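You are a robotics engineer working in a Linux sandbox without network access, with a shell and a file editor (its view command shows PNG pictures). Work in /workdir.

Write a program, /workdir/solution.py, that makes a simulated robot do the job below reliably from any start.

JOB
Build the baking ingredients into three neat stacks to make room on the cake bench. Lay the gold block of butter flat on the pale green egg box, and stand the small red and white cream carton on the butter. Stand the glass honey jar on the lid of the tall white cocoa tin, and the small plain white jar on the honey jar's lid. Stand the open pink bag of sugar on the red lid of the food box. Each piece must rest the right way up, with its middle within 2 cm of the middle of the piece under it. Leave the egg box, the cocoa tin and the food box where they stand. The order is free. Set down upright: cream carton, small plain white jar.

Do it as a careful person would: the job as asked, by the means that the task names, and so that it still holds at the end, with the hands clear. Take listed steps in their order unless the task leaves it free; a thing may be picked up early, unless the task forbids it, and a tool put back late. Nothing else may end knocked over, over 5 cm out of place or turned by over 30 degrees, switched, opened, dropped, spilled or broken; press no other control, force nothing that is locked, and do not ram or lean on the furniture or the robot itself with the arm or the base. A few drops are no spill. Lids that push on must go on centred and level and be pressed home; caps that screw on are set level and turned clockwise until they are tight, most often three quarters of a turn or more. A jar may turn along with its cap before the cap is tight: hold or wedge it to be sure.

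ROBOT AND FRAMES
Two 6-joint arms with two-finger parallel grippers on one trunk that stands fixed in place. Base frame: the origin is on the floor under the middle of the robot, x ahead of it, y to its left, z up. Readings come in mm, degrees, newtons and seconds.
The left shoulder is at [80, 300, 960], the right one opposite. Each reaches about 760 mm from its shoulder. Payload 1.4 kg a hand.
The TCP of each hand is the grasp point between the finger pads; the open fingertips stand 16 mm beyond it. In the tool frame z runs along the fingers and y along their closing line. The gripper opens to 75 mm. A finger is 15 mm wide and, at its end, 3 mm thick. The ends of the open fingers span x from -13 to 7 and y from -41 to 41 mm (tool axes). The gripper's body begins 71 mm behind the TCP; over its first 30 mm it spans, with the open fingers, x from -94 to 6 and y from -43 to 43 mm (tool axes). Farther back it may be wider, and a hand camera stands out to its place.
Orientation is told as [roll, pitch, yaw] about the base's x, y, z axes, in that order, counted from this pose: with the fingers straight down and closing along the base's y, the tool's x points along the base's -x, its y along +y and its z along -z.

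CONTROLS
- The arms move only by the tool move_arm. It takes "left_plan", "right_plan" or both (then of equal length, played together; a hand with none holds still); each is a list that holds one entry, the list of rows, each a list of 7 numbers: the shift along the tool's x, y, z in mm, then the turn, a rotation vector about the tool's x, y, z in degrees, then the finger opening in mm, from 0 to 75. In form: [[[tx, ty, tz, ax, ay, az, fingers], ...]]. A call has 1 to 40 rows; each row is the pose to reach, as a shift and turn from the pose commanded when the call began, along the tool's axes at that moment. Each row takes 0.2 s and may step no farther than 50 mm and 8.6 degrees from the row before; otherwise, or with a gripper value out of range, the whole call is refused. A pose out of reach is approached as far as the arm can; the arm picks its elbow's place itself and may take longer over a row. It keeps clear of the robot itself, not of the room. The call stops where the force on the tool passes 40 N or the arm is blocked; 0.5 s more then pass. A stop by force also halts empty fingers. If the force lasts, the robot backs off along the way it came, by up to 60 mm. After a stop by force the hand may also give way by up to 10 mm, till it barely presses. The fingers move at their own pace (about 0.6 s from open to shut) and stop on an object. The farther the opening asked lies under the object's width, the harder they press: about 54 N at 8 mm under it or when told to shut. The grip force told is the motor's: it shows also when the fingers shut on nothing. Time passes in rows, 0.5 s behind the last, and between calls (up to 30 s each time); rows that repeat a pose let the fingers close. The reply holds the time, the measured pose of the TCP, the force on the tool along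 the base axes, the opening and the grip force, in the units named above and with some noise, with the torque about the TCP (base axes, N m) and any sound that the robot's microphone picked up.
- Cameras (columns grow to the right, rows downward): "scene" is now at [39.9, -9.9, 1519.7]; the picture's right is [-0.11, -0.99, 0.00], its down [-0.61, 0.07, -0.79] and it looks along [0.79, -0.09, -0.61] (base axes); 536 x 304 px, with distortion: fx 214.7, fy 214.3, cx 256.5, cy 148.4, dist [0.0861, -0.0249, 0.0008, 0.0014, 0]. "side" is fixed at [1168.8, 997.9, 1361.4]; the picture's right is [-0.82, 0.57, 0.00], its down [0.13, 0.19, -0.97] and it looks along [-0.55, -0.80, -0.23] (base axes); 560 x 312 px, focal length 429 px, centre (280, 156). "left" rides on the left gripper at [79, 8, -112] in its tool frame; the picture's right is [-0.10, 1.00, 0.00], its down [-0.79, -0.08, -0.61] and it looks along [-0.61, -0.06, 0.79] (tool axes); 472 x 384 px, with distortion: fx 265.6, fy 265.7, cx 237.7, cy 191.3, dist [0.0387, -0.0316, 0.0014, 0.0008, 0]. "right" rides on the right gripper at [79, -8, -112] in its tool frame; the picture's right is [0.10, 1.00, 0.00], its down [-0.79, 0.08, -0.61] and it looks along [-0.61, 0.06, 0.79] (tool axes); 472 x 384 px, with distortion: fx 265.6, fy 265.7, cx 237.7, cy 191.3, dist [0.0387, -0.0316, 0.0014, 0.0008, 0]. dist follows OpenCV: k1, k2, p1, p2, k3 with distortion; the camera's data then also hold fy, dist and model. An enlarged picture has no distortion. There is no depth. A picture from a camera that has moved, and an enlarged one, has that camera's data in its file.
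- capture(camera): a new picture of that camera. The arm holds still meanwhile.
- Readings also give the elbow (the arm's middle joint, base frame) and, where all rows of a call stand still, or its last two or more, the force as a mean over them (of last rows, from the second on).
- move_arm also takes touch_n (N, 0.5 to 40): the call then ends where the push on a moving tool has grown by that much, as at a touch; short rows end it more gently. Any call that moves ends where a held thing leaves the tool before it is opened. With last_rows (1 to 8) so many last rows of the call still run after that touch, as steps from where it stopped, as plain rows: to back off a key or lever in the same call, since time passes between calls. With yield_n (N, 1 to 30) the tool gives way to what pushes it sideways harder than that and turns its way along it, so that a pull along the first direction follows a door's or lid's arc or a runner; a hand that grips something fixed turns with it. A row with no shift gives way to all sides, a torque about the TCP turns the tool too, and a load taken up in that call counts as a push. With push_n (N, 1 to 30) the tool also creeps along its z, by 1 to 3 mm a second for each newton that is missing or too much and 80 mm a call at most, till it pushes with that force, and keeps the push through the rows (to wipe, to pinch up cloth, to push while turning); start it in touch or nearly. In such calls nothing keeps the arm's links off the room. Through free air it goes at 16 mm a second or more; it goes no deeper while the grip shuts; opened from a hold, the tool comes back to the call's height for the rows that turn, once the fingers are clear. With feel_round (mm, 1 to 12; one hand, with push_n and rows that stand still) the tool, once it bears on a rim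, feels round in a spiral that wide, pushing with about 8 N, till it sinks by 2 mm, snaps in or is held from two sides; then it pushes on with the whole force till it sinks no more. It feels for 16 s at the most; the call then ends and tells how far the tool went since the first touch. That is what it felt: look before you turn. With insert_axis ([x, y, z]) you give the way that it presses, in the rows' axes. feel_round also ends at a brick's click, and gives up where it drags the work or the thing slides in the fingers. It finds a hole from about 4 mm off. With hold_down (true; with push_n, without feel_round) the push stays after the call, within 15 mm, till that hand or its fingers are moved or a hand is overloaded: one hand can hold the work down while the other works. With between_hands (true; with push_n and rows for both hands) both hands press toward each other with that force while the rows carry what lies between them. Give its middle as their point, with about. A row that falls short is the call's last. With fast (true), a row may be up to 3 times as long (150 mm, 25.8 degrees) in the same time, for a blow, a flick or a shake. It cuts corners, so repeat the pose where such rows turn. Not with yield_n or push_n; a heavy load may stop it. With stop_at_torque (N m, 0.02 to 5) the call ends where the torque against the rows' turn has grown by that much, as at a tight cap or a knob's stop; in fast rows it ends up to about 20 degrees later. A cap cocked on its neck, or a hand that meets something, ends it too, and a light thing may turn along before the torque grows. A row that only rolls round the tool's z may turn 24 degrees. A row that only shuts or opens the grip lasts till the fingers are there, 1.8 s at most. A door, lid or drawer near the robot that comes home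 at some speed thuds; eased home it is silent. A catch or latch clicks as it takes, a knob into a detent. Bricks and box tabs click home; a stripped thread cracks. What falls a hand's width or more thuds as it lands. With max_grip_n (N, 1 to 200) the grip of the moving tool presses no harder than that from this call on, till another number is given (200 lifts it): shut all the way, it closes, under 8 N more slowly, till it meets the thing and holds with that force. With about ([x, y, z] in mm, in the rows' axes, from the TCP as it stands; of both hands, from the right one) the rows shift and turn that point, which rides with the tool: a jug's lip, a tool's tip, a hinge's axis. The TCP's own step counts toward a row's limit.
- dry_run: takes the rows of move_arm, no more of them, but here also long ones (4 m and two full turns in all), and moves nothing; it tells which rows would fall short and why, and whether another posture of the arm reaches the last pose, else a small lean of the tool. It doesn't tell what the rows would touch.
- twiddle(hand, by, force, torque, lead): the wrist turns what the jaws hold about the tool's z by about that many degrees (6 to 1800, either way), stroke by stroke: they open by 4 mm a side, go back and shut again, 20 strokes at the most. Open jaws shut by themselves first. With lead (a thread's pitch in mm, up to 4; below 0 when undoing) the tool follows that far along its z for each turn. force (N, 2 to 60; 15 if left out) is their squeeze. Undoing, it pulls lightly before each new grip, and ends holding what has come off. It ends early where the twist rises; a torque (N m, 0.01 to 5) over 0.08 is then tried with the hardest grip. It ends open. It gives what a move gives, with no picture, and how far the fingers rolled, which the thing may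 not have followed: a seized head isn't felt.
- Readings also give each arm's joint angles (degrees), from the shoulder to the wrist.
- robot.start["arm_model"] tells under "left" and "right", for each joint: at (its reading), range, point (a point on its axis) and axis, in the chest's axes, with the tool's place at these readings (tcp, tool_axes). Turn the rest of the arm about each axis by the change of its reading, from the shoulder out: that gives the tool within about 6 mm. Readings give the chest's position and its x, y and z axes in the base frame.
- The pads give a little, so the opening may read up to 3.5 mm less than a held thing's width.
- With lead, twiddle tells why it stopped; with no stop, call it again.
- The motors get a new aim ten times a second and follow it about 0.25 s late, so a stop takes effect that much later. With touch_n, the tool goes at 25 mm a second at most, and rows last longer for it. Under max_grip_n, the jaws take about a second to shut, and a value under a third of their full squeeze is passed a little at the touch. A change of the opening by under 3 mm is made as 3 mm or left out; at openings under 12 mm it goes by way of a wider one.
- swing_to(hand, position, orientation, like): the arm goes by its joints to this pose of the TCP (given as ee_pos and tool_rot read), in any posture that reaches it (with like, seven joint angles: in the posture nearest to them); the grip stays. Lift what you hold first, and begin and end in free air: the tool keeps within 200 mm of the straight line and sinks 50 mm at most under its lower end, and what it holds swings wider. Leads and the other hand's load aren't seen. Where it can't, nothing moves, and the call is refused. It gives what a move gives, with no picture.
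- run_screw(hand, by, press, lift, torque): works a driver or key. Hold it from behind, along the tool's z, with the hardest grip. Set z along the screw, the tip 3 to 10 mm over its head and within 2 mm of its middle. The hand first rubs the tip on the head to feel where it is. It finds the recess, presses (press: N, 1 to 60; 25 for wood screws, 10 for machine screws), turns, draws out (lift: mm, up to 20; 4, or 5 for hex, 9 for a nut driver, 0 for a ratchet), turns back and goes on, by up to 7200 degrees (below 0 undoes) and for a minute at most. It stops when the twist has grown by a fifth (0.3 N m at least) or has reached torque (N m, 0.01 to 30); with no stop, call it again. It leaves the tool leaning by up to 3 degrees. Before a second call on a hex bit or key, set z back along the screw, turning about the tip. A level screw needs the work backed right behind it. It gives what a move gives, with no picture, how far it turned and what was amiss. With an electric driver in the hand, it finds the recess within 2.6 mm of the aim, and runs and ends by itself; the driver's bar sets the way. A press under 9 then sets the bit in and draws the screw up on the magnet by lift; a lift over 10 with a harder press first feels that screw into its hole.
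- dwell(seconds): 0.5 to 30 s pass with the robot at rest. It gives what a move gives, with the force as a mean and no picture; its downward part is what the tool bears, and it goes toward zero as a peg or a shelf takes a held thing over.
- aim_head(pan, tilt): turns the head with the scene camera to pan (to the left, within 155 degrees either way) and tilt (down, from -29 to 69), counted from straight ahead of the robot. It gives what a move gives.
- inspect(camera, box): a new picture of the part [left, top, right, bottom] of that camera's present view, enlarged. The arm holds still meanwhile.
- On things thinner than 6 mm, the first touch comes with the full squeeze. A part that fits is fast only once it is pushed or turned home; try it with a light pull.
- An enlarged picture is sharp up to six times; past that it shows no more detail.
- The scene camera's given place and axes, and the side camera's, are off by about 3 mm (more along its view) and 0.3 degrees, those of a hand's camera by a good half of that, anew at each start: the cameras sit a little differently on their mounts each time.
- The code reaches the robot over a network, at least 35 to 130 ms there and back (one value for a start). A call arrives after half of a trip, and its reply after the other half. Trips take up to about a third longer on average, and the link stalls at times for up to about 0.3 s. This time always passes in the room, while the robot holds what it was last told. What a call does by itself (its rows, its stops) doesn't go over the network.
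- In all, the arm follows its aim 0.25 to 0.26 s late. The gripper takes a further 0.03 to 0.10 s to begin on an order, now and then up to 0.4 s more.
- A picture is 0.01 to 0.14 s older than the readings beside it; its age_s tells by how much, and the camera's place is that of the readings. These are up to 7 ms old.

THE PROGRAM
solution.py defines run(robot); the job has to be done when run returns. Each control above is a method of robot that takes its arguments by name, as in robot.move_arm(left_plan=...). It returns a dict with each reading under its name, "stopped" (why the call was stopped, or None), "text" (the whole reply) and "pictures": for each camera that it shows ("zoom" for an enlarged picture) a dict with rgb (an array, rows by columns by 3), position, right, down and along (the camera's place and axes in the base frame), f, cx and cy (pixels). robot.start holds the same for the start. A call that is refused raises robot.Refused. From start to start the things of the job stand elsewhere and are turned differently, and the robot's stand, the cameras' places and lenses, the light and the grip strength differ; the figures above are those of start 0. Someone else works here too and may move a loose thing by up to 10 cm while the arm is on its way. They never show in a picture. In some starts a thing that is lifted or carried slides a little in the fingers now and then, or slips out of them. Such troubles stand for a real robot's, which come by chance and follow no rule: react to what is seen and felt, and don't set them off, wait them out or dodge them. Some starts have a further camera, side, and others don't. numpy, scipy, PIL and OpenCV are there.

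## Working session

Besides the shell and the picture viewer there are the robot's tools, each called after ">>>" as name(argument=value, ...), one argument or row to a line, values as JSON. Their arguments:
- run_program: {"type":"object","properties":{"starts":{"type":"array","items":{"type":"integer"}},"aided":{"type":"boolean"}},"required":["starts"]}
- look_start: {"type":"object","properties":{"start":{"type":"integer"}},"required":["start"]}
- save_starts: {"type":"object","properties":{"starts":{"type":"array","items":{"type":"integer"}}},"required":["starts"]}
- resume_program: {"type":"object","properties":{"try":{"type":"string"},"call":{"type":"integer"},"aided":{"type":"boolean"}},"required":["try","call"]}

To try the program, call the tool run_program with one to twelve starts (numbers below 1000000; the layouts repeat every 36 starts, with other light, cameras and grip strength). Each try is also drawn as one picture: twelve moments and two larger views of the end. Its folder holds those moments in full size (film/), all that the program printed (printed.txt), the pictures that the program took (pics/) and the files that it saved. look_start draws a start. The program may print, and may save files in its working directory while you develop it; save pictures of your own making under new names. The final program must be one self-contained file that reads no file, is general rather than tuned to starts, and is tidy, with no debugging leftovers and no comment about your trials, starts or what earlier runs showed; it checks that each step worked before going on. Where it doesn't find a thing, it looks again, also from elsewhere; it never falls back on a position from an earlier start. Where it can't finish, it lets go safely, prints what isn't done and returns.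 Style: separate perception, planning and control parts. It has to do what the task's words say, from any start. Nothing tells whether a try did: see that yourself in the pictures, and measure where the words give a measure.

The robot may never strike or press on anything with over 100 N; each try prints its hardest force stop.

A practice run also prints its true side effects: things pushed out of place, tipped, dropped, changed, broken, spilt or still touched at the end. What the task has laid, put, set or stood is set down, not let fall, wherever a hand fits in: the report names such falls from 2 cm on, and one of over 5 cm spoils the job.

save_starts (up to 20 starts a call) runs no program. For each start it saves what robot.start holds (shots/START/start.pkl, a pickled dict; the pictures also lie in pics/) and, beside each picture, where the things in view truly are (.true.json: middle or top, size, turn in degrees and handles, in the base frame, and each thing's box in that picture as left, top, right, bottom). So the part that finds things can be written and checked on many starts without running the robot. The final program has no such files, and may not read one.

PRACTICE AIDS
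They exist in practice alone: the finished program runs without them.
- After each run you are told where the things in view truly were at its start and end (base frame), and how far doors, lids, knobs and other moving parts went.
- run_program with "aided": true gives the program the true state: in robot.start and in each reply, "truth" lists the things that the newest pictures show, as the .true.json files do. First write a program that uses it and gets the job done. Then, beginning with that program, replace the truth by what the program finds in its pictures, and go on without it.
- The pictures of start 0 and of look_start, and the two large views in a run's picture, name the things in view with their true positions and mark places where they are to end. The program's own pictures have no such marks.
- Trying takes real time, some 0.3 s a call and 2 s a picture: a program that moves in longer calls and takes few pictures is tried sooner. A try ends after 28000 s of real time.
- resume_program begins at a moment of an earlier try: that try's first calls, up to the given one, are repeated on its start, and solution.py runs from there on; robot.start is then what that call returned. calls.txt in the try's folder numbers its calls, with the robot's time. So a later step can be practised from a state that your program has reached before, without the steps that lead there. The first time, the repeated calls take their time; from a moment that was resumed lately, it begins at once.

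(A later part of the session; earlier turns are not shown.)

```bash
cd /workdir; cat src/44_*.py src/50_*.py src/55_*.py
```

```text
# ======================================================================================
# Perception: finding the things
# ======================================================================================

def free_sight(picture, things):
    """For each pixel, how far one can see before one of the things comes in the way."""
    sight = picture.valid * np.float32(5000)
    for thing in sorted(things, key=lambda thing: -length(thing.middle - picture.eye)):
        pixels = picture.project(carry(thing.pose, SURFACES[thing.kind].corners.reshape(-1, 3)))
        if np.abs(pixels).max() < 5000:
            cv2.fillConvexPoly(sight, cv2.convexHull(pixels.round().astype(np.int32)), length(thing.middle - picture.eye))
    return sight * picture.valid


def colour_match(kind, poses, view, sight):
    """For many poses of a kind, how well the picture shows its colours there and not round about."""
    picture = view.picture
    eyes = carry(np.linalg.inv(poses), picture.eye[None])
    total = weights = 1e-6
    for points, areas, colour in SURFACES[kind].swatches:
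        pixels = picture.project(carry(poses, points))
        visible = sample(sight, pixels) > length(eyes - Z * kind.height / 2)
        shown = np.maximum(np.sum(unit(eyes - points) * areas, axis=-1), 0) * np.where(visible, 1, 0.4)
        suits = np.where(visible, view.suits(pixels, colour), 0.1)
        match = np.sum(suits * shown, axis=-1) / (shown.sum(axis=-1) + 1e-6)
        weight = np.sqrt(shown.sum(axis=-1))
        total, weights = total + weight * np.log(0.1 + 0.9 * match), weights + weight
    around = np.pad(outline_points(*kind.footprint + 9, 3, 3), ((0, 0), (0, 1)), constant_values=kind.height)
    spill = view.suits(picture.project(carry(poses, around)), COLOURS.index(kind.rings[-1][4])).mean(axis=-1)
    return np.exp(total / weights) * (1 - 0.7 * spill)


def likely_places(kind, places, view, others, count=6):
    """The best-coloured poses of a kind standing at the places, well apart."""
    period, sight = kind.symmetry or 1, free_sight(view.picture, others)
    rough = np.max([colour_match(kind, frame(places, turn(Z, yaw)), view, sight) for yaw in np.arange(0, period, 60)], axis=0)
    places = places[np.argsort(-rough)[:300]]
    poses = frame(places[:, None], turn(Z, np.arange(0, period, 10))).reshape(-1, 4, 4)
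    scores = colour_match(kind, poses, view, sight)
    result = []
    least = max(0.15, 0.55 * scores.max(initial=0))
    while len(result) < count and scores.max(initial=0) > least:
        best = poses[np.argmax(scores)]
        result.append(Thing(kind, best))
        scores[length(poses[:, :3, 3] - best[:3, 3]) < 22] = 0
    return result


def belief(thing, views, others, span=9):
    """The thing fitted to the views, and how much its edges and colours speak for it."""
    thing, edges, _ = fit_standing(thing, views, others, span)
    colours = max(colour_match(thing.kind, thing.pose[None], view, free_sight(view.picture, others))[0] for view in views)
    return thing, edges * colours


def find(kind, places, views, others):
    """The likeliest pose of a kind at one of the places, and the belief in it."""
    for other in others:
        places = places[other.distance(places + Z * 15) > min(kind.footprint[1] - 12, 14)]
    found = [belief(guess, views, others) for view in views for guess in likely_places(kind, places, view, others)]
    found.sort(key=lambda pair: -pair[1])
    if kind.symmetry:
        found += [belief(Thing(kind, thing.pose @ frame(np.zeros(3), turn(Z, yaw))), views, others)
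                  for thing, _ in found[:2] for yaw in (-30, -15, 15, 30, 45)]
    if not found:
        return None, 0.0
    return belief(max(found, key=lambda pair: pair[1])[0], views, others, 5)


def find_edge(picture):
    """The counter's front edge as x = a + b * y: the line along which its tan colour begins."""
    xs, ys = np.arange(250.0, 620), np.arange(-520.0, 420, 4)
    r, _, b = cv2.split(np.log(picture.from_above(blur(picture.rgb.astype(np.float32), 1.0), grid(xs, ys, COUNTER_Z)) + 25))
    rise = np.clip(cv2.Sobel(blur(r - b, 2.5), -1, 0, 1, scale=1 / 8), -0.03, 0.03)
    lines = grid(xs, np.linspace(-0.15, 0.15, 61), 0).reshape(-1, 3)
    rows = lines[:, :1] + lines[:, 1:2] * ys - xs[0]
    support = sample(rise, np.stack([np.broadcast_to(np.arange(len(ys)), rows.shape), rows], -1)).mean(axis=1)
    x, slope, _ = lines[np.argmax(support)]
    front_face = COUNTER_THICKNESS * max(x - picture.eye[0], 0) / (picture.eye[2] - COUNTER_Z)
    return np.array([x + front_face, slope])


def slide_between(before, after):
    """By how much a held piece has slid down; each of the two is a picture and where the piece should be in it."""
    slides = np.arange(-8, 61)
    strips = []
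    for picture, held in (before, after):
        half_length, half_width, _ = held.kind.outlines[1, 1:]
        side = grid(np.arange(-65.0, held.kind.height + 15), np.linspace(-0.55, 0.55, 15) * half_width, -half_length)
        pixels = picture.project(carry(held.pose, side[..., ::-1].reshape(-1, 3))).reshape(side.shape[:2] + (2,))
        change = np.gradient(sample(np.log(blur(picture.rgb.astype(np.float32), 1.5) + 25), pixels), axis=0)
        seen = cv2.erode(picture.sees(pixels).astype(np.uint8), np.ones((3, 1)))
        strips.append((np.tanh(change / 0.08) * seen[..., None]).reshape(len(side), -1))
    own = strips[0][60:-10]
    shifted_strips = np.array([strips[1][60 - slide:][:len(own)] for slide in slides])
    scores = np.sum(shifted_strips * own, axis=(1, 2)) / np.sqrt(np.sum(shifted_strips ** 2, axis=(1, 2)) + 1)
    return slides[np.argmax(scores * (1 - np.abs(slides) / 300))]


# ======================================================================================
# Perception: where the hands truly are, from the grain of the counter
# ======================================================================================

class Grain:
    """The counter's speckled top as the scene camera sees it, to place the hand cameras by."""

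    STEP, PATCH = 1.25, 16
    POINTS = grid(np.arange(330, 1000, STEP), np.arange(-720, 560, STEP), COUNTER_Z)

    def __init__(self, picture):
        self.map, _ = self._from_above(picture)

    def _from_above(self, picture):
        grey, seen = (picture.from_above(image.astype(np.float32), self.POINTS)
                      for image in (cv2.cvtColor(picture.rgb, cv2.COLOR_RGB2GRAY), picture.valid))
        seen = (seen > 0.99).astype(np.float32)
        fine, coarse = (blur(grey * seen, sigma) / np.maximum(blur(seen, sigma), 1e-3) for sigma in (1.0, 5.5))
        return np.clip(fine - coarse, -25, 25) * seen, seen > 0

    def match(self, picture, search):
        """Specks of the counter that the picture shows too, and its lines of sight to them."""
        view, seen = self._from_above(picture)
        half, reach = self.PATCH, int(search / self.STEP)
        usable = cv2.erode(seen.astype(np.uint8), np.ones((2 * half + 1,) * 2), borderValue=0) > 0
        near = length(self.POINTS[::half, ::half] - picture.eye) < 2.8 * (picture.eye[2] - COUNTER_Z)
        here, there = [], []
        for i, j in np.argwhere(usable[::half, ::half] & near) * half:
            top, left = max(i - half - reach, 0), max(j - half - reach, 0)
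            score = cv2.matchTemplate(self.map[top:i + half + reach + 1, left:j + half + reach + 1],
                                      view[i - half:i + half + 1, j - half:j + half + 1], cv2.TM_CCOEFF_NORMED)
            row, column = np.unravel_index(np.argmax(score), score.shape)
            if score[row, column] > 0.45 and 0 < row < score.shape[0] - 1 and 0 < column < score.shape[1] - 1:
                fraction = [peak_offset(score[row - 1:row + 2, column]), peak_offset(score[row, column - 1:column + 2])]
                here.append(self.POINTS[i, j])
                there.append(self.POINTS[top + row + half, left + column + half] + self.STEP * np.r_[fraction, 0])
        if len(here) < 12:
            return np.zeros((2, 0, 3))
        here, there = np.array(here), np.array(there)
        _, agree = cv2.findHomography(here[:, :2], there[:, :2], cv2.RANSAC, 1.2 + search / 50)
        agree = np.zeros(len(here), bool) if agree is None else agree.ravel() > 0
        return there[agree], picture.rays(picture.project(here[agree]))


def peak_offset(three):
    return 0.5 * (three[0] - three[2]) / min(three[0] - 2 * three[1] + three[2], -1e-6)


@dataclass
class Sighting:
    """A hand camera's picture, placed as the motors read it."""

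    picture: Picture
    joints: np.ndarray
    play: np.ndarray

    def true_pose(self, model):
        return model.correction(self.joints, self.play) @ self.picture.pose @ model.camera_seat

    def true_picture(self, model):
        return replace(self.picture, pose=self.true_pose(model))


class Calibration:
    """Fits the errors of one arm so that its camera agrees with the scene camera on the counter."""

    ENOUGH_SPECKS, FIRST_SEARCH = 28, 65
    ROUGHNESS = np.array([0.5, 0.5, 0.5, 0.1, 0.1, 0.1])  # of a single pose about the model

    def __init__(self, kinematics, grain):
        self.kinematics, self.grain = kinematics, grain
        self.errors = np.zeros(len(ArmModel.SPREAD))
        self.fixes = []

    @property
    def model(self):
        return ArmModel(self.kinematics, self.errors)

    def add_all(self, sightings):
        """Take in the pictures that the camera can be placed by, the clearest first."""
        ranked = sorted(sightings, key=lambda s: -len(self.grain.match(s.true_picture(self.model), self.FIRST_SEARCH)[0]))
        for sighting in [sighting for sighting in ranked if not self._add(sighting)]:
            self._add(sighting)

    def _add(self, sighting):
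        picture = sighting.true_picture(self.model)
        for search in (20, 5) if self.fixes else (self.FIRST_SEARCH, 15, 5):
            specks, rays = self.grain.match(picture, search)
            if len(specks) < (self.ENOUGH_SPECKS if self.fixes else 2 * self.ENOUGH_SPECKS):
                return False
            pose, covariance = self._place_camera(picture, specks, rays)
            picture = replace(picture, pose=pose)
        whitener = np.linalg.inv(np.linalg.cholesky(4 * covariance + np.diag(self.ROUGHNESS ** 2)))
        self.fixes.append((sighting, np.linalg.inv(pose), whitener))
        self.errors = least_squares(self._misfits, self.errors, x_scale=ArmModel.SPREAD, loss="soft_l1",
                                    f_scale=3, max_nfev=10, xtol=2e-3).x
        return True

    @staticmethod
    def _place_camera(picture, specks, rays):
        def misfits(six):
            local = carry(np.linalg.inv(picture.pose @ nudge(six)), specks)
            return np.r_[picture.focal * (local[:, :2] / local[:, 2:] - rays[:, :2]).ravel(), six / 30]

        fit = least_squares(misfits, np.zeros(6), loss="soft_l1", f_scale=0.4, max_nfev=20)
        return picture.pose @ nudge(fit.x), np.linalg.inv(fit.jac.T @ fit.jac) * np.mean(fit.fun ** 2)

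    def _misfits(self, errors):
        model = ArmModel(self.kinematics, errors)
        return np.concatenate([errors / ArmModel.SPREAD]
                              + [whitener @ six_of(to_fix @ sighting.true_pose(model))
                                 for sighting, to_fix, whitener in self.fixes])


# ======================================================================================
# Perception: the cameras
# ======================================================================================

WORK_AREA = np.concatenate([grid(np.arange(340, 901, 20), np.arange(-620, 501, 20), COUNTER_Z).reshape(-1, 3),
                            grid(np.arange(380, 801, 20), np.arange(-460, 461, 20), COUNTER_Z + 140).reshape(-1, 3)])


class RoomCamera:
    """A camera that stays where it is, and enlarges what it is asked to show."""

    DETAIL = 0.9  # mm a pixel

    def __init__(self, robot, name):
        self.robot, self.name = robot, name
        data = robot.start["pictures"][name]
        self.overview = Picture.of(data)
        self.distortion = data.get("dist", (0.0, 0.0))[:2]

    def show(self, points):
        """One enlarged picture that holds the points, or None if they are out of view."""
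        overview = self.overview
        size = np.array(overview.valid.shape[::-1])
        pixels = overview.project(points)
        spread = np.minimum(np.sum(overview.rays(pixels)[:, :2] ** 2, axis=-1, keepdims=True), 2.5)
        pixels += (pixels - overview.centre) * spread * (self.distortion[0] + self.distortion[1] * spread)
        pixels = pixels[np.all((pixels > 0) & (pixels < size), axis=-1)]
        if len(pixels) == 0:
            return None
        zoom = np.clip(length(points.mean(axis=0) - overview.eye) / overview.focal / self.DETAIL, 1, 6)
        low, high = np.maximum(pixels.min(0) - 3, 0), np.minimum(pixels.max(0) + 3, size)
        shapes = size / zoom, size[::-1] / zoom, np.full(2, np.sqrt(size.prod()) / zoom)
        box = np.minimum(min(shapes, key=lambda shape: np.ceil((high - low) / shape / 0.9).prod()), size)
        counts = np.ceil(np.maximum(high - low - box, 0) / box / 0.88).astype(int) + 1
        steps = [np.linspace(a, b, n) if n > 1 else [(a + b) / 2] for a, b, n in zip(low, high - box, counts)]
        corners = np.clip(list(itertools.product(*steps)), 0, size - box)
        nearest = np.argmin(np.abs((pixels[:, None] - corners - box / 2) / box).max(axis=-1), axis=1)
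        tiles = []
        for corner in corners[np.unique(nearest)]:
            reply = self.robot.inspect(camera=self.name, box=[int(round(n)) for n in (*corner, *(corner + box))])
            tiles.append(Picture.of(reply["pictures"]["zoom"]))
        return stitch(tiles)


def around(things, reach):
    """Points on and round the things."""
    ring = np.pad(direction(np.arange(0, 360, 30)), ((0, 0), (0, 1)))
    return np.array([[*thing.xy, z] + point for thing in things for z in (thing.foot, thing.top + 10)
                     for share in (0.4, 1) for point in share * (length(thing.kind.footprint[:2]) + reach) * ring])


class Lookout:
    """Takes the pictures and keeps the bench up to date."""

    FREE_ROWS = 275       # of a hand camera's picture; the gripper's body fills the rest
    LEAST_BELIEF = 0.06
    NEARBY = 140.0        # how far a thing may have been moved

    def __init__(self, robot, hands):
        self.robot, self.hands = robot, hands
        self.scene = RoomCamera(robot, "scene")
        self.panorama = self.scene.show(WORK_AREA)
        self.bench = Bench(find_edge(self.panorama))
        self.casts = {"scene": colour_cast(self.panorama)}
        self.beliefs = {}

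    def sighting(self, hand):
        picture = Picture.of(self.robot.capture(camera=hand.side)["pictures"][hand.side])
        picture.valid[self.FREE_ROWS:] = False
        fingers = finger_spheres(hand.opening)
        picture = picture.without_spheres(carry(hand.read_pose, fingers[:, :3]), fingers[:, 3] + 2)
        return Sighting(picture, hand.joints, hand.play)

    def hand_view(self, hand, sighting):
        return View(sighting.true_picture(hand.model), self.casts[hand.side])

    def scene_view(self, points):
        picture = self.scene.show(points)
        for hand in self.hands.values():
            centres, radii = arm_spheres(hand.model, hand.pose, hand.joints, hand.opening)
            picture = picture.without_spheres(centres, radii + 4)
        return View(picture, self.casts["scene"])

    def load_picture(self, hand):
        """The hand camera's picture, and where the load should be in it."""
        return self.sighting(hand).true_picture(hand.model), Thing(hand.load.kind, hand.pose @ hand.load.pose)

    def _places(self, kind):
        """Where a thing may stand: on the counter, or on the thing that it belongs on."""
        places = grid(np.arange(340, 860, 8.0), np.arange(-520, 500, 8.0), COUNTER_Z).reshape(-1, 3)
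        places = places[self.bench.depth(places) > 10]
        support = self.bench.things.get(RESTS_ON.get(kind))
        if support is not None:
            on_top = grid(*(np.arange(-half, half + 1, 6) for half in support.kind.footprint[:2]), support.kind.height)
            places = np.concatenate([places, carry(support.pose, on_top.reshape(-1, 3))])
        return places

    def _follow(self, kind, views, bench):
        """A known thing where it was, unless it shows clearly better nearby; and the belief in that."""
        before, others = bench.things[kind], bench.others(kind)
        here = belief(before, views, others)
        if here[1] > 0.7 * self.beliefs[kind]:
            return here
        places = self._places(kind)
        there = find(kind, places[length(places[:, :2] - before.xy) < self.NEARBY], views, others)
        return there if there[1] > max(1.6 * here[1], 0.45 * self.beliefs[kind]) else here

    def _uncovered(self):
        return [kind for kind in self.bench.things if not self.bench.is_covered(kind)]

    def search(self, views):
        """Look all over for the things that are missing."""
        for kind in self.bench.missing:
            thing, strength = find(kind, self._places(kind), views, self.bench.others())
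            if strength > self.LEAST_BELIEF:
                self.bench = self.bench.with_thing(thing)
                self.beliefs.setdefault(kind, strength)

    def survey(self):
        """With the arms out of the way, find every thing anew."""
        views = [self.scene_view(WORK_AREA if self.bench.missing else around(self.bench.others(), 90))]
        for kind in self._uncovered():
            thing, strength = self._follow(kind, views, self.bench)
            self.bench = self.bench.with_thing(thing) if strength > self.LEAST_BELIEF / 2 else self.bench.without(kind)
        self.search(views)

    def look_closely(self, hand, kind):
        """Check that nothing has been moved, and give the piece before the hand as both cameras see it."""
        views = [self.scene_view(around(self.bench.others(), 90))]
        for other in self._uncovered():
            self._check_unmoved(other, views, self.bench)
        views.append(self.hand_view(hand, self.sighting(hand)))
        piece, strength = belief(self.bench.things[kind], views, self.bench.others(kind), 5)
        if strength < self.LEAST_BELIEF / 2:
            raise Trouble(f"the {kind.name} is not before the hand")
        return piece

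    def check_support(self, hand, kind):
        """Check that the thing under a hovering load has not been moved."""
        bench = self.bench.with_thing(Thing(hand.load.kind, hand.pose @ hand.load.pose))
        self._check_unmoved(kind, [self.scene_view(around([bench.things[kind]], 90))], bench)

    def _check_unmoved(self, kind, views, bench):
        thing, strength = self._follow(kind, views, bench)
        if strength > 0.45 * self.beliefs[kind] and length(thing.xy - bench.things[kind].xy) > 9:
            self.bench = self.bench.with_thing(thing)
            raise Mishap(f"the {kind.name} has been moved")
```

```bash
cd /workdir; cat src/60_*.py
```

```text
# ======================================================================================
# Planning: the room that an arm takes
# ======================================================================================

WIDE_OPEN, STANDOFF = 75.0, 80.0
LIFTS = (38, 30, 23, 16)  # the first that is within reach

# Spheres as (x, y, z, radius) in the left tool's frame; a finger's y counts from its pad.
FINGER = np.array([(x, y, z, radius) for xs, y, z, radius in (
    ((-11, 5), 1.5, 14, 2.5), ((-14, 5), 3.5, 0, 4), ((-25, -10, 2), 6, -20, 6.5),
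    ((-55, -25, 0), 12, -45, 12), ((-78, -50, -25, -2), 24, -65, 13)) for x in xs])
PALM = np.array([(x, y, -75, 17) for x in (-78, -45, -10) for y in (-30, 0, 30)]
                + [(-44, 0, -110, 30), (-44, 0, -150, 30), (15, 0, -120, 8), (35, 0, -120, 8), (55, 4, -120, 8),
                   (85, 8, -120, 18)])
ARM_SHARES = np.array([np.interp(np.arange(6), [at - 1, at, at + 1], [0, 1, 0])
                       for at in np.r_[1:3:1 / 6, 3, 3.5]])
ARM_RADIUS = 45.0


def finger_spheres(opening):
    finger = FINGER + [0, opening / 2, 0, 0]
    return np.concatenate([finger, finger * [1, -1, 1, 1]])


def arm_spheres(model, frames, joints, opening=WIDE_OPEN):
    """Centres and radii of spheres that cover an arm and its hand."""
    hand = np.concatenate([finger_spheres(opening), PALM * [1, np.sign(model.kinematics.pillar[1]), 1, 1]])
    arm = ARM_SHARES @ model.kinematics.skeleton(joints) + model.shift
    return np.concatenate([carry(frames, hand[:, :3]), arm], -2), np.r_[hand[:, 3], [ARM_RADIUS] * len(ARM_SHARES)]


def hull_points(thing):
    outline = outline_points(*thing.kind.footprint, 3, 3)
    return carry(thing.pose, np.array([(x, y, z) for x, y in outline for z in (0, thing.kind.height / 2)]))


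def margins(model, stances, bench, load=None):
    """For each stance the gap to the bench and its things, the reach to spare, and the joints.

    A load is a thing placed in the tool's frame.
    """
    frames = stance_frames(stances)
    joints, room = model.solve(frames)
    gaps, fine = np.zeros(room.shape), room > 0
    centres, radii = arm_spheres(model, frames[fine], joints[fine])
    if load is not None:
        centres = np.concatenate([centres, carry(frames[fine], hull_points(load))], -2)
        radii = np.pad(radii, (0, centres.shape[-2] - len(radii)))
    gaps[fine] = (bench.distance(centres) - radii).min(axis=-1)
    return gaps, room, joints


def shifted(stances, back=0.0, up=0.0):
    """Stances drawn back along the fingers and raised."""
    return stances + np.pad(up * Z - back * stance_frames(stances)[..., :3, 2], [(0, 0)] * (np.ndim(stances) - 1) + [(0, 3)])


def on_side(side, stances):
    """Stances of the left hand, mirrored for the right one."""
    return np.array(stances, float) * np.array([1, SIDES[side]])[[0, 1, 0, 1, 0, 1]]


def stance_distance(a, b):
    return np.maximum(length(b[..., :3] - a[..., :3]), 5.5 * length(b[..., 3:] - a[..., 3:]))


PARKED = (130, 520, 1030, 60, 10, 0)
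SIGHTING_STANCES = ((270, 280, 1070, 25, 50, 90), (260, 180, 1250, -30, 65, 90), (490, 200, 1170, -40, 70, 90),
                    (380, 250, 1130, -10, 30, 0), (520, 170, 1145, -45, 52, -90), (480, 280, 1200, 15, 45, -70),
                    (440, 380, 1210, 0, 75, -95))


# ======================================================================================
# Planning: grips and their order
# ======================================================================================

LEANS = np.r_[0:40:10, 40:101:5]
HEADINGS = np.arange(-102.0, 103, 6)
LEAST_GAP, LEAST_ROOM = 3.0, 6.0


@dataclass(frozen=True, eq=False)
class Move:
    """One piece taken from where it stands to a goal, by one hand."""

    side: str
    piece: Thing
    goal: Thing
    grip: np.ndarray  # height over the piece's foot, distance back from its middle, lean
    pick: np.ndarray
    place: np.ndarray
    cost: float

    @property
    def load(self):
        """The piece in the tool's frame, with its x along the hand's heading."""
        return Thing(self.goal.kind, np.linalg.inv(stance_frames(self.place)) @ self.goal.pose)

    def aimed_at(self, piece):
        """The same move for a piece that stands a little differently."""
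        turned = wrap(piece.yaw - self.piece.yaw, piece.kind.symmetry) if piece.kind.symmetry else 0
        return replace(self, piece=piece, pick=grip_stances(piece.pose[:3, 3], self.grip[None], self.pick[3] + turned)[0, 0])


def grip_stances(foot, grips, headings):
    """Stances for each grip and heading at a piece with its foot at this point."""
    height, back, lean, heading = np.broadcast_arrays(*grips.T[..., None], headings)
    xy = foot[:2] - back[..., None] * direction(heading)
    return np.stack([xy[..., 0], xy[..., 1], foot[2] + height, heading, lean, 0 * lean], -1)


def grips_for(kind):
    """The grips at which the palm and the camera stay clear of the piece."""
    grips = np.array(list(itertools.product(kind.grip_heights, kind.grip_backs, LEANS)), float)
    piece = Thing(kind, np.eye(4))
    palms = carry(stance_frames(grip_stances(np.zeros(3), grips, 0)[:, 0]), PALM[:, :3])
    return grips[(piece.distance(palms) - PALM[:, 3]).min(axis=-1) > 5]


def grip_costs(model, stances, bench):
    """How hard it is to come to each stance along the fingers and to lift from it; infinite if it can't be done."""
    gap, room, joints = margins(model, stances, bench)
    for back, up in ((0, LIFTS[-1]), (STANDOFF, 0), (STANDOFF * 0.6, 0), (STANDOFF * 0.3, 0)):
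        fine = (gap > LEAST_GAP) & (room > LEAST_ROOM)
        more_gap, more_room, _ = margins(model, shifted(stances[fine], back, up), bench)
        gap[fine], room[fine] = np.minimum(gap[fine], more_gap), np.minimum(room[fine], more_room)
    headroom = model.solve(stance_frames(shifted(stances, up=LIFTS[0])))[1]
    costs = (np.maximum(15 - gap, 0) / 4) ** 2 + (np.maximum(40 - np.minimum(room, headroom), 0) / 14) ** 2
    costs += ((joints[..., 4] - 90) / 35) ** 2 + (joints[..., 5] / 60) ** 2
    return np.where((gap > LEAST_GAP) & (room > LEAST_ROOM), costs, np.inf)


def lifted(model, stance):
    stances = np.array([shifted(stance, up=lift) for lift in LIFTS])
    return stances[np.argmax(np.minimum(model.solve(stance_frames(stances))[1], LEAST_ROOM))]


def best_stances(model, foot, grips, headings, bench):
    """For each grip its best stance at a foot point, and the cost of that."""
    stances = grip_stances(foot, grips, headings)
    costs = grip_costs(model, stances, bench)
    best = np.arange(len(grips)), np.argmin(costs, axis=1)
    return stances[best], costs[best]


def top_middle(thing):
    return np.r_[thing.xy, thing.top]


class Planner:
    """Chooses the hand, the grip and the order, and sets pieces aside where that is needed."""

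    TIGHT = 14.0  # the cost above which a detour is weighed up

    def __init__(self, models):
        self.models = models
        self.failures = []

    def picks(self, bench, kind):
        """The ways to take a piece: for each hand its grips, their stances and their costs."""
        piece, grips = bench.things[kind], grips_for(kind)
        headings = wrap(piece.yaw + np.arange(0, 360, kind.symmetry)) if kind.symmetry else HEADINGS
        result = {}
        for side, model in self.models.items():
            stances, costs = best_stances(model, piece.pose[:3, 3], grips, headings, bench.without(kind))
            costs += (grips[:, 1] / 14) ** 2 + ((grips[:, 0] - kind.grip_heights[0]) / 15) ** 2
            costs += sum(8.0 * (np.abs(grips[:, 2] - failure.grip[2]) <= 10) for failure in self.failures
                         if (failure.piece.kind, failure.side) == (kind, side))
            fine = np.isfinite(costs)
            if fine.any():
                result[side] = grips[fine], stances[fine], costs[fine]
        return result

    def move(self, bench, kind, foot, picks=None):
        """The best way to bring a piece's foot to a point, or None."""
        moves = []
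        for side, (grips, stances, costs) in (self.picks(bench, kind) if picks is None else picks).items():
            places, more = best_stances(self.models[side], foot, grips, HEADINGS, bench.without(kind))
            i = np.argmin(costs + more)
            goal = Thing.standing(kind, foot, places[i, 3], foot[2])
            moves.append(Move(side, bench.things[kind], goal, grips[i], stances[i], places[i], costs[i] + more[i]))
        return min((move for move in moves if np.isfinite(move.cost)), key=lambda move: move.cost, default=None)

    def stacking(self, bench, kind):
        return self.move(bench, kind, top_middle(bench.things[RESTS_ON[kind]]))

    @staticmethod
    def due(bench):
        """The pieces that are free to be put on a support that is ready for them."""
        return [kind for kind, support in RESTS_ON.items()
                if kind in bench.things and not bench.is_stacked(kind) and not bench.is_covered(kind)
                and bench.is_stacked(support)]

    def sequence(self, bench):
        """The cheapest of the longest rows of stacking moves."""
        rows = {frozenset(): (0.0, [], bench)}
        for _ in RESTS_ON:
            longer = {}
            for done, (cost, moves, state) in rows.items():
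                for move in filter(None, (self.stacking(state, kind) for kind in self.due(state))):
                    key = done | {move.piece.kind}
                    if cost + move.cost < longer.get(key, [np.inf])[0]:
                        longer[key] = cost + move.cost, moves + [move], state.with_thing(move.goal)
            if not longer:
                break
            rows = longer
        return min(rows.values(), key=lambda row: row[0])[1]

    def detour(self, bench, wanted):
        """The cheapest move that sets a piece aside so that a wanted one can be stacked, and the cost of both."""
        options = []
        for kind in RESTS_ON:
            if kind not in bench.things or bench.is_stacked(kind) or bench.is_covered(kind):
                continue
            picks, rest = self.picks(bench, kind), bench.without(kind)
            helped = [other for other in wanted if other is kind or self.stacking(rest, other)]
            if not picks or not helped:
                continue
            for move in filter(None, (self.move(bench, kind, spot, picks) for spot in free_spots(bench, kind))):
                for after in filter(None, (self.stacking(bench.with_thing(move.goal), other) for other in helped)):
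                    options.append((move.cost + after.cost + length(move.goal.xy - move.piece.xy) / 150, move))
        return min(options, key=lambda option: option[0], default=(np.inf, None))

    def next_move(self, bench):
        moves = self.sequence(bench)
        if not moves:
            return self.detour(bench, self.due(bench))[1]
        if moves[0].cost > self.TIGHT:
            cost, detour = self.detour(bench, [moves[0].piece.kind])
            if cost < moves[0].cost - 4:
                return detour
        return moves[0]


def free_spots(bench, kind):
    """Points on the counter's bare front strip, among the things, with room for a piece."""
    ys = [thing.xy[1] for thing in bench.things.values()]
    radius = length(kind.footprint[:2])
    spots = grid(kind.footprint[0] + np.array([18, 65]), np.arange(min(ys) - 120, max(ys) + 100, 40), COUNTER_Z).reshape(-1, 3)
    spots[:, 0] += bench.edge[0] + bench.edge[1] * spots[:, 1]
    room = np.min([thing.distance(spots + 10 * Z) for thing in bench.others(kind)], axis=0)
    return spots[(room > radius + 15) & (length(spots[:, :2] - bench.things[kind].xy) > 20)]


# ======================================================================================
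# Planning: routes
# ======================================================================================

def leg_costs(model, starts, ends, bench, load, terminals):
    """The cost of straight legs, infinite where they come too near to something. A load is kept low, over the counter."""
    lengths = stance_distance(starts, ends)
    shares = np.linspace(0, 1, int(lengths.max() / 20) + 3)[:, None]
    stances = starts[..., None, :] * (1 - shares) + ends[..., None, :] * shares
    gaps, room, _ = margins(model, stances, bench, load)
    fine = True
    for found, at_terminals in zip((gaps, room), margins(model, terminals, bench, load)):
        eased = at_terminals - 2 + 0.1 * stance_distance(stances[..., None, :], terminals)
        fine &= (found > np.minimum(12, eased.min(axis=-1))).all(axis=-1)
    weights = 1 + (np.maximum(45 - gaps, 0) / 10) ** 2
    if load is not None:
        feet = carry(stance_frames(stances), load.pose[None, :3, 3])[..., 0, :]
        weights += np.maximum(40 - bench.depth(feet), 0) / 10 + (feet[..., 2] - COUNTER_Z) / 200
    return np.where(fine, lengths * weights.mean(axis=-1), np.inf)


def via_stances(start, goal, level, count=300):
    """Stances to pass through: straight above both ends, and scattered above and before the line between them."""
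    random = np.random.default_rng(0)
    above = [shifted(end, up=height) for end in (start, goal) for height in (20, 45, 70, 100, 135, 170)]
    scattered = start + (goal - start) * np.clip(random.uniform(-0.4, 1.4, (count, 1)), 0, 1)
    offsets = random.uniform([-200, -100, 0, -20, -15, 0], [40, 100, 260, 20, 30, 0], (count, 6))
    offsets[:, 4] *= not level
    return np.concatenate([above, scattered + offsets * random.random((count, 1))])


def route(model, start, goal, bench, load=None):
    """Stances that lead to the goal clear of everything; a load stays level."""
    terminals = np.array([start, goal], float)
    vias = via_stances(*terminals, level=load is not None)
    gaps, room, _ = margins(model, vias, bench, load)
    vias = np.concatenate([terminals[:1], vias[(gaps > 12) & (room > 8)][:45]])
    first, last = (leg_costs(model, *legs, bench, load, terminals) for legs in ((start, vias), (vias, goal)))
    i, j = np.nonzero(np.isfinite(first[:, None] + last))
    costs = first[i] + last[j] + 25 * (np.sign(i) + np.sign(j))
    if len(costs):
        costs += leg_costs(model, vias[i], vias[j], bench, load, terminals)
    if not np.isfinite(costs).any():
        raise Trouble("there is no clear way")
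    best = np.argmin(costs)
    return [vias[k] for k in (i[best], j[best]) if k] + [terminals[1]]
```

```bash
cd /workdir; cat src/70_*.py src/80_*.py
```

```text
# ======================================================================================
# Control
# ======================================================================================

FREE, LADEN, CAREFUL = 42.0, 24.0, 10.0  # paces, mm a row
MOST_ROWS = 40


@dataclass(frozen=True, eq=False)
class Leg:
    """A stance to go to, the pace, and whether the arm is to bear its load there."""

    stance: np.ndarray
    pace: float
    bears: bool = False


def landing(stance):
    """The legs that bring a load down to rest and take its weight off the arm."""
    return [Leg(shifted(stance, up=-3), CAREFUL, bears) for bears in (True, False)]


def pose_gap(wanted, found):
    """Shift and turn from one pose to another, along the base's axes."""
    return six_of(frame(wanted[:3, 3] - found[:3, 3], wanted[:3, :3] @ found[:3, :3].T))


def small_steps(poses):
    """The poses after the first, with more put between them where a step is too long for a row."""
    result = []
    for before, after in zip(poses, poses[1:]):
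        step = six_of(np.linalg.inv(before) @ after)
        count = int(max(length(step[:3]) / 48, length(step[3:]) / 8.3)) + 1
        result += [before @ nudge(step * i / count) for i in range(1, count + 1)]
    return np.array(result)


class Hand:
    """Drives one soft arm to true stances: each joint is commanded ahead by what friction and the load take."""

    GIVE = np.degrees(1e-3) / np.array([80, 80, 80, 10.5, 10, 10])  # degrees for each N mm
    FRICTION = np.array([0.55, 0.5, 0.55, 0.75, 0.45, 0.55])        # degrees, till better is learnt
    LOAD_FRICTION = np.array([0, 0.13, 0.15, 0.04, 0.04, 0])        # shares of the sag
    SURPLUS = 0.08     # a load is carried a little high, so that it lands as the arm lets go of its weight

    def __init__(self, robot, side):
        start = robot.start
        chest = frame(start["chest position"], np.array(start["chest axes"]).T)
        self.robot, self.side = robot, side
        self.kinematics = Kinematics(start["arm_model"][side], chest)
        self.model = ArmModel(self.kinematics)
        self.joints, self.play = self.kinematics.at, np.zeros(6)
        self._read(start)
        self.command = self.read_pose
        self.stance, self.bears = np.r_[self.read_pose[:3, 3], 0, 0, 0], False
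        self.friction, self.bias = self.FRICTION, np.zeros(6)
        self.fingers, self.load, self.held_width = WIDE_OPEN, None, 0.0

    def _read(self, reply):
        rotation = Rotation.from_euler("xyz", reply[f"{self.side}_tool_rot"], degrees=True).as_matrix()
        self.read_pose = frame(reply[f"{self.side}_ee_pos"], rotation @ FINGERS_DOWN)
        joints = self.kinematics.inverse(self.read_pose)[0]
        self.play = np.clip(self.play + self.joints - joints, -ArmModel.PLAY, ArmModel.PLAY)
        self.joints = joints
        self.opening = reply[f"{self.side}_opening"]

    @property
    def pose(self):
        """Where the tool truly is."""
        return self.model.correction(self.joints, self.play) @ self.read_pose

    @property
    def error(self):
        return pose_gap(stance_frames(self.stance), self.pose)

    def _sag(self, joints):
        if self.load is None:
            return np.zeros_like(joints)
        return self.load.kind.weight * self.GIVE * self.kinematics.levers(joints, self.load.middle)

    def sag_at(self, stance):
        """How far from its command the tool would hang with the load in the air."""
        joints = self.model.solve(stance_frames(stance))[0]
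        sag = self._sag(joints)
        lead = sag * (1 + self.LOAD_FRICTION) + np.sign(sag) * self.friction
        return length(pose_gap(*self.kinematics.forward(np.array([joints, joints + lead])))[:3])

    def _path(self, legs):
        """A stance and the share of the load borne for each row, easing in and out of every leg."""
        knots = np.array([[*knot.stance, knot.bears] for knot in (self, *legs)], float)
        weight = 0 if self.load is None else self.load.kind.weight
        rows = np.maximum(1.5 * stance_distance(knots[:-1, :6], knots[1:, :6]) / [leg.pace for leg in legs],
                          np.abs(np.diff(knots[:, 6])) * (2 + 0.7 * weight))
        if self.load is not None:
            rows *= min(1, (MOST_ROWS - 2 - len(legs)) / (rows.sum() + 1))
        path = []
        for start, end, count in zip(knots, knots[1:], rows.astype(int) + 1):
            share = np.arange(1, count + 1)[:, None] / count
            path += list(start + (end - start) * share * share * (3 - 2 * share))
        path = np.array(path + path[-1:])
        return path[:, :6], path[:, 6:]

    def _trends(self, joints):
        """For each row, the way in which each joint has to slide, from -1 to 1."""
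        steps = np.diff(joints, axis=0, prepend=[self.joints + self.play]) / 0.15
        return np.array(list(itertools.accumulate(steps, lambda trend, step: np.clip(trend + step, -1, 1),
                                                  initial=np.zeros(6)))[1:])

    def _commands(self, joints, sags, trends):
        leads = self.bias + (1 + self.SURPLUS) * sags + trends * (self.friction + self.LOAD_FRICTION * np.abs(sags))
        return self.kinematics.forward(np.clip(joints + leads, *(self.kinematics.limits + [1, -1]).T))

    def _learn(self, wanted, trend):
        missing = (wanted - self.joints - self.play) * np.abs(trend)
        self.friction = np.clip(self.friction + 0.45 * missing * trend, 0.05, 1.7)
        self.bias = np.clip(self.bias + 0.3 * missing, -0.8, 0.8)

    def _play(self, poses, **options):
        """Send poses as rows; gives the reason if the robot stopped."""
        poses = small_steps([self.command, *poses])
        for first in range(0, len(poses), MOST_ROWS):
            part = poses[first:first + MOST_ROWS]
            rows = [[*row, self.fingers] for row in six_of(np.linalg.inv(self.command) @ part).round(3).tolist()]
            reply = self.robot.move_arm(**{f"{self.side}_plan": [rows]}, **options)
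            self._read(reply)
            if reply["stopped"]:
                self.command = self.read_pose
                return reply["stopped"]
            self.command = part[-1]
        return ""

    def go(self, *legs):
        """Move along the legs; with a load, in a single call."""
        stances, shares = self._path(legs)
        joints = self.model.solve(stance_frames(stances))[0]
        sags = shares * self._sag(joints)
        trends = self._trends(joints + self.SURPLUS * sags)
        stopped = self._play(self._commands(joints, sags, trends))
        self.stance, self.bears = stances[-1], legs[-1].bears
        if self.load is not None and ("left the tool" in stopped or abs(self.opening - self.held_width) > 3.5):
            name, self.load = self.load.kind.name, None
            self._catch_up(stances)
            raise Mishap(f"the {name} slipped out of the fingers")
        if stopped:
            self._catch_up(stances)
            raise Trouble(f"the {self.side} arm {stopped}")
        if self.load is None:
            self._learn(joints[-1], trends[-1])

    def _catch_up(self, stances):
        """Hold the tool where a move along these stances has left it."""
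        self.stance = stances[np.argmin(length((stances[:, :3] - self.pose[:3, 3]) * [1, 1, 0.3]))]
        self.stay()
        self.bears = self.load is not None
        self.synchronise()

    def stay(self):
        """Take the place where the tool has got to as the one that is wanted."""
        self.stance = np.r_[self.pose[:3, 3], self.stance[3:]]

    def synchronise(self):
        """Command the wanted stance outright, so that later rows count from a known pose."""
        joints = self.model.solve(stance_frames(self.stance))[0]
        command = self._commands(joints, self.bears * self._sag(joints), 0)
        angles = Rotation.from_matrix(command[:3, :3] @ FINGERS_DOWN).as_euler("xyz", degrees=True)
        try:
            reply = self.robot.swing_to(hand=self.side, position=command[:3, 3].tolist(), orientation=angles.tolist())
        except self.robot.Refused:
            return
        self._read(reply)
        self.command = command

    def settle(self, tolerance=1.5):
        """Take out what friction leaves; gives the distance that remains."""
        for _ in range(5):
            error = self.error
            if length(error[:3]) < tolerance and length(error[3:]) < 0.6 * tolerance:
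                break
            self.go(Leg(self.stance, CAREFUL))
        return length(self.error[:3])

    def _set_fingers(self, opening, **options):
        self.fingers = opening
        self._play([self.command] * 4, **options)

    def grip(self, load, width):
        """Shut the fingers on a piece of this width."""
        self._set_fingers(0.0, max_grip_n=load.kind.squeeze)
        if not -8 < self.opening - width < 5:
            raise Trouble(f"the fingers did not close on the {load.kind.name}")
        self.load, self.held_width = load, self.opening

    def release(self):
        """Take the strain off the arm and open the fingers."""
        self.stay()
        self.go(Leg(self.stance, CAREFUL))
        self._set_fingers(WIDE_OPEN)
        self.load = None

    def wait(self):
        self._read(self.robot.dwell(seconds=0.5))


# ======================================================================================
# The job
# ======================================================================================

class Job:
    MOST_MOVES, MOST_SEARCHES = 16, 3
    LEAST_FIXES = 3
    MOST_SLIDE = 14.0
    # A call that ends with the tool sagging much more than this counts as blocked, and the load sinks.
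    MOST_SAG_OVER_COUNTER, MOST_SAG_OVER_STACK = 76.0, 62.0

    def __init__(self, robot):
        self.robot = robot
        self.hands = {side: Hand(robot, side) for side in SIDES}
        self.planner = Planner({})
        self.lookout = None

    @property
    def bench(self):
        return self.lookout.bench

    def set_up(self):
        """Take the arms out of the picture, find out how they truly move, and find the things."""
        for hand in self.hands.values():
            back = hand.stance - [60, 0, 0, 0, 0, 0]
            hand.go(*(Leg(stance, FREE) for stance in (back, shifted(back, up=100), on_side(hand.side, PARKED))))
            hand.synchronise()
        self.lookout = Lookout(self.robot, self.hands)
        grain = Grain(self.lookout.panorama)
        for hand in self.hands.values():
            self.calibrate(hand, grain)
        self.lookout.survey()

    def calibrate(self, hand, grain):
        """Show a hand's camera the counter; an arm that can't be placed by that is not used."""
        calibration = Calibration(hand.kinematics, grain)
        for offset in (0, [25, -30, 15, 0, -5, 0]):
            sightings = []
            for stance in on_side(hand.side, np.add(SIGHTING_STANCES, offset)):
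                hand.go(Leg(stance, FREE))
                hand.wait()
                sightings.append(self.lookout.sighting(hand))
            hand.go(Leg(on_side(hand.side, PARKED), FREE))
            calibration.add_all(sightings)
            if len(calibration.fixes) >= self.LEAST_FIXES:
                self.planner.models[hand.side] = hand.model = calibration.model
                self.lookout.casts[hand.side] = np.median([colour_cast(s.true_picture(hand.model)) for s in sightings], axis=0)
                return

    def look_round(self):
        """Look for missing things with the hands' cameras too."""
        views = [self.lookout.scene_view(WORK_AREA)]
        for hand in (self.hands[side] for side in self.planner.models):
            for stance in on_side(hand.side, SIGHTING_STANCES[:2]):
                self.travel(hand, stance)
                hand.wait()
                views.append(self.lookout.hand_view(hand, self.lookout.sighting(hand)))
            self.park(hand)
        self.lookout.search(views)

    def travel(self, hand, goal):
        hand.go(*(Leg(stance, FREE) for stance in route(hand.model, hand.stance, goal, self.bench)))

    def park(self, hand):
        try:
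            self.travel(hand, on_side(hand.side, PARKED))
        except Trouble:
            hand.go(Leg(shifted(hand.stance, back=50, up=30), CAREFUL))
            self.travel(hand, on_side(hand.side, PARKED))
        hand.synchronise()

    def laden_way(self, hand, move, start, end):
        """The legs that carry a move's piece to just above a stance."""
        way = route(hand.model, start, lifted(hand.model, end), self.bench.without(move.piece.kind), move.load)
        return [Leg(stance, LADEN, True) for stance in way]

    def take(self, hand, move):
        kind = move.piece.kind
        for back in (0.75 * STANDOFF, 0):
            hand.go(Leg(shifted(move.pick, back=back), CAREFUL))
            if hand.settle() > 6:
                raise Trouble(f"the {hand.side} hand does not get to the {kind.name}")
        hand.grip(move.load, kind.width_at(move.grip[0]))

    def transfer(self, hand, move, way):
        """Lift, carry and set down, with a look after the lift and before the landing if the load is light enough."""
        kind, aloft = move.piece.kind, lifted(hand.model, move.pick)
        gripped = self.lookout.load_picture(hand)
        legs, slide = [Leg(move.pick, CAREFUL, True), Leg(aloft, CAREFUL, True)], 0
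        if hand.sag_at(aloft) < self.MOST_SAG_OVER_COUNTER:
            hand.go(*legs)
            legs, slide = [], slide_between(gripped, self.lookout.load_picture(hand))
            if slide > self.MOST_SLIDE:
                hand.go(*landing(shifted(move.pick, up=slide)))
                raise Mishap(f"the {kind.name} slid in the fingers")
        legs += way
        if hand.sag_at(way[-1].stance) < self.MOST_SAG_OVER_STACK:
            hand.go(*legs)
            legs, slide = [], slide_between(gripped, self.lookout.load_picture(hand))
            if move.goal.foot > COUNTER_Z:
                self.lookout.check_support(hand, RESTS_ON[kind])
        hand.go(*legs, *landing(shifted(move.place, up=min(slide, self.MOST_SLIDE))))
        offset = hand.pose[:3, 3] - move.place[:3]
        if length(offset[:2]) > 16 or not -10 < offset[2] < 30:
            hand.go(Leg(hand.stance, CAREFUL, True), Leg(way[-1].stance, CAREFUL, True),
                    *self.laden_way(hand, move, way[-1].stance, move.pick), *landing(move.pick))
            raise Trouble(f"the {kind.name} did not come to rest where it should")
        self.lookout.bench = self.bench.with_thing(move.goal)

    def carry_out(self, move):
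        hand = self.hands[move.side]
        self.travel(hand, shifted(move.pick, back=STANDOFF))
        hand.settle(3.0)
        move = move.aimed_at(self.lookout.look_closely(hand, move.piece.kind))
        way = self.laden_way(hand, move, lifted(hand.model, move.pick), move.place)
        try:
            self.take(hand, move)
            self.transfer(hand, move, way)
        finally:
            if hand.bears:
                hand.go(*self.laden_way(hand, move, hand.stance, move.pick), *landing(move.pick))
            hand.release()
            hand.go(Leg(shifted(hand.stance, back=STANDOFF), CAREFUL))

    def work(self):
        self.set_up()
        searches = 0
        for _ in range(self.MOST_MOVES):
            if self.bench.missing and searches < self.MOST_SEARCHES:
                searches += 1
                self.look_round()
            move = self.planner.next_move(self.bench)
            if move is None:
                return
            try:
                self.carry_out(move)
            except Trouble as trouble:
                print(f"Trying again: {trouble}.")
                if not isinstance(trouble, Mishap):
                    self.planner.failures.append(move)
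            self.park(self.hands[move.side])
            self.lookout.survey()

    def report(self):
        for kind, support in RESTS_ON.items():
            off_centre = self.bench.off_centre(kind) if self.lookout else np.inf
            if off_centre < 20:
                print(f"The {kind.name} stands on the {support.name}, {off_centre:.0f} mm from its middle.")
            else:
                print(f"Not done: the {kind.name} does not stand on the middle of the {support.name}.")


def run(robot):
    job = Job(robot)
    try:
        job.work()
    except (Trouble, robot.Refused) as trouble:
        print(f"Giving up: {trouble}.")
    job.report()
```

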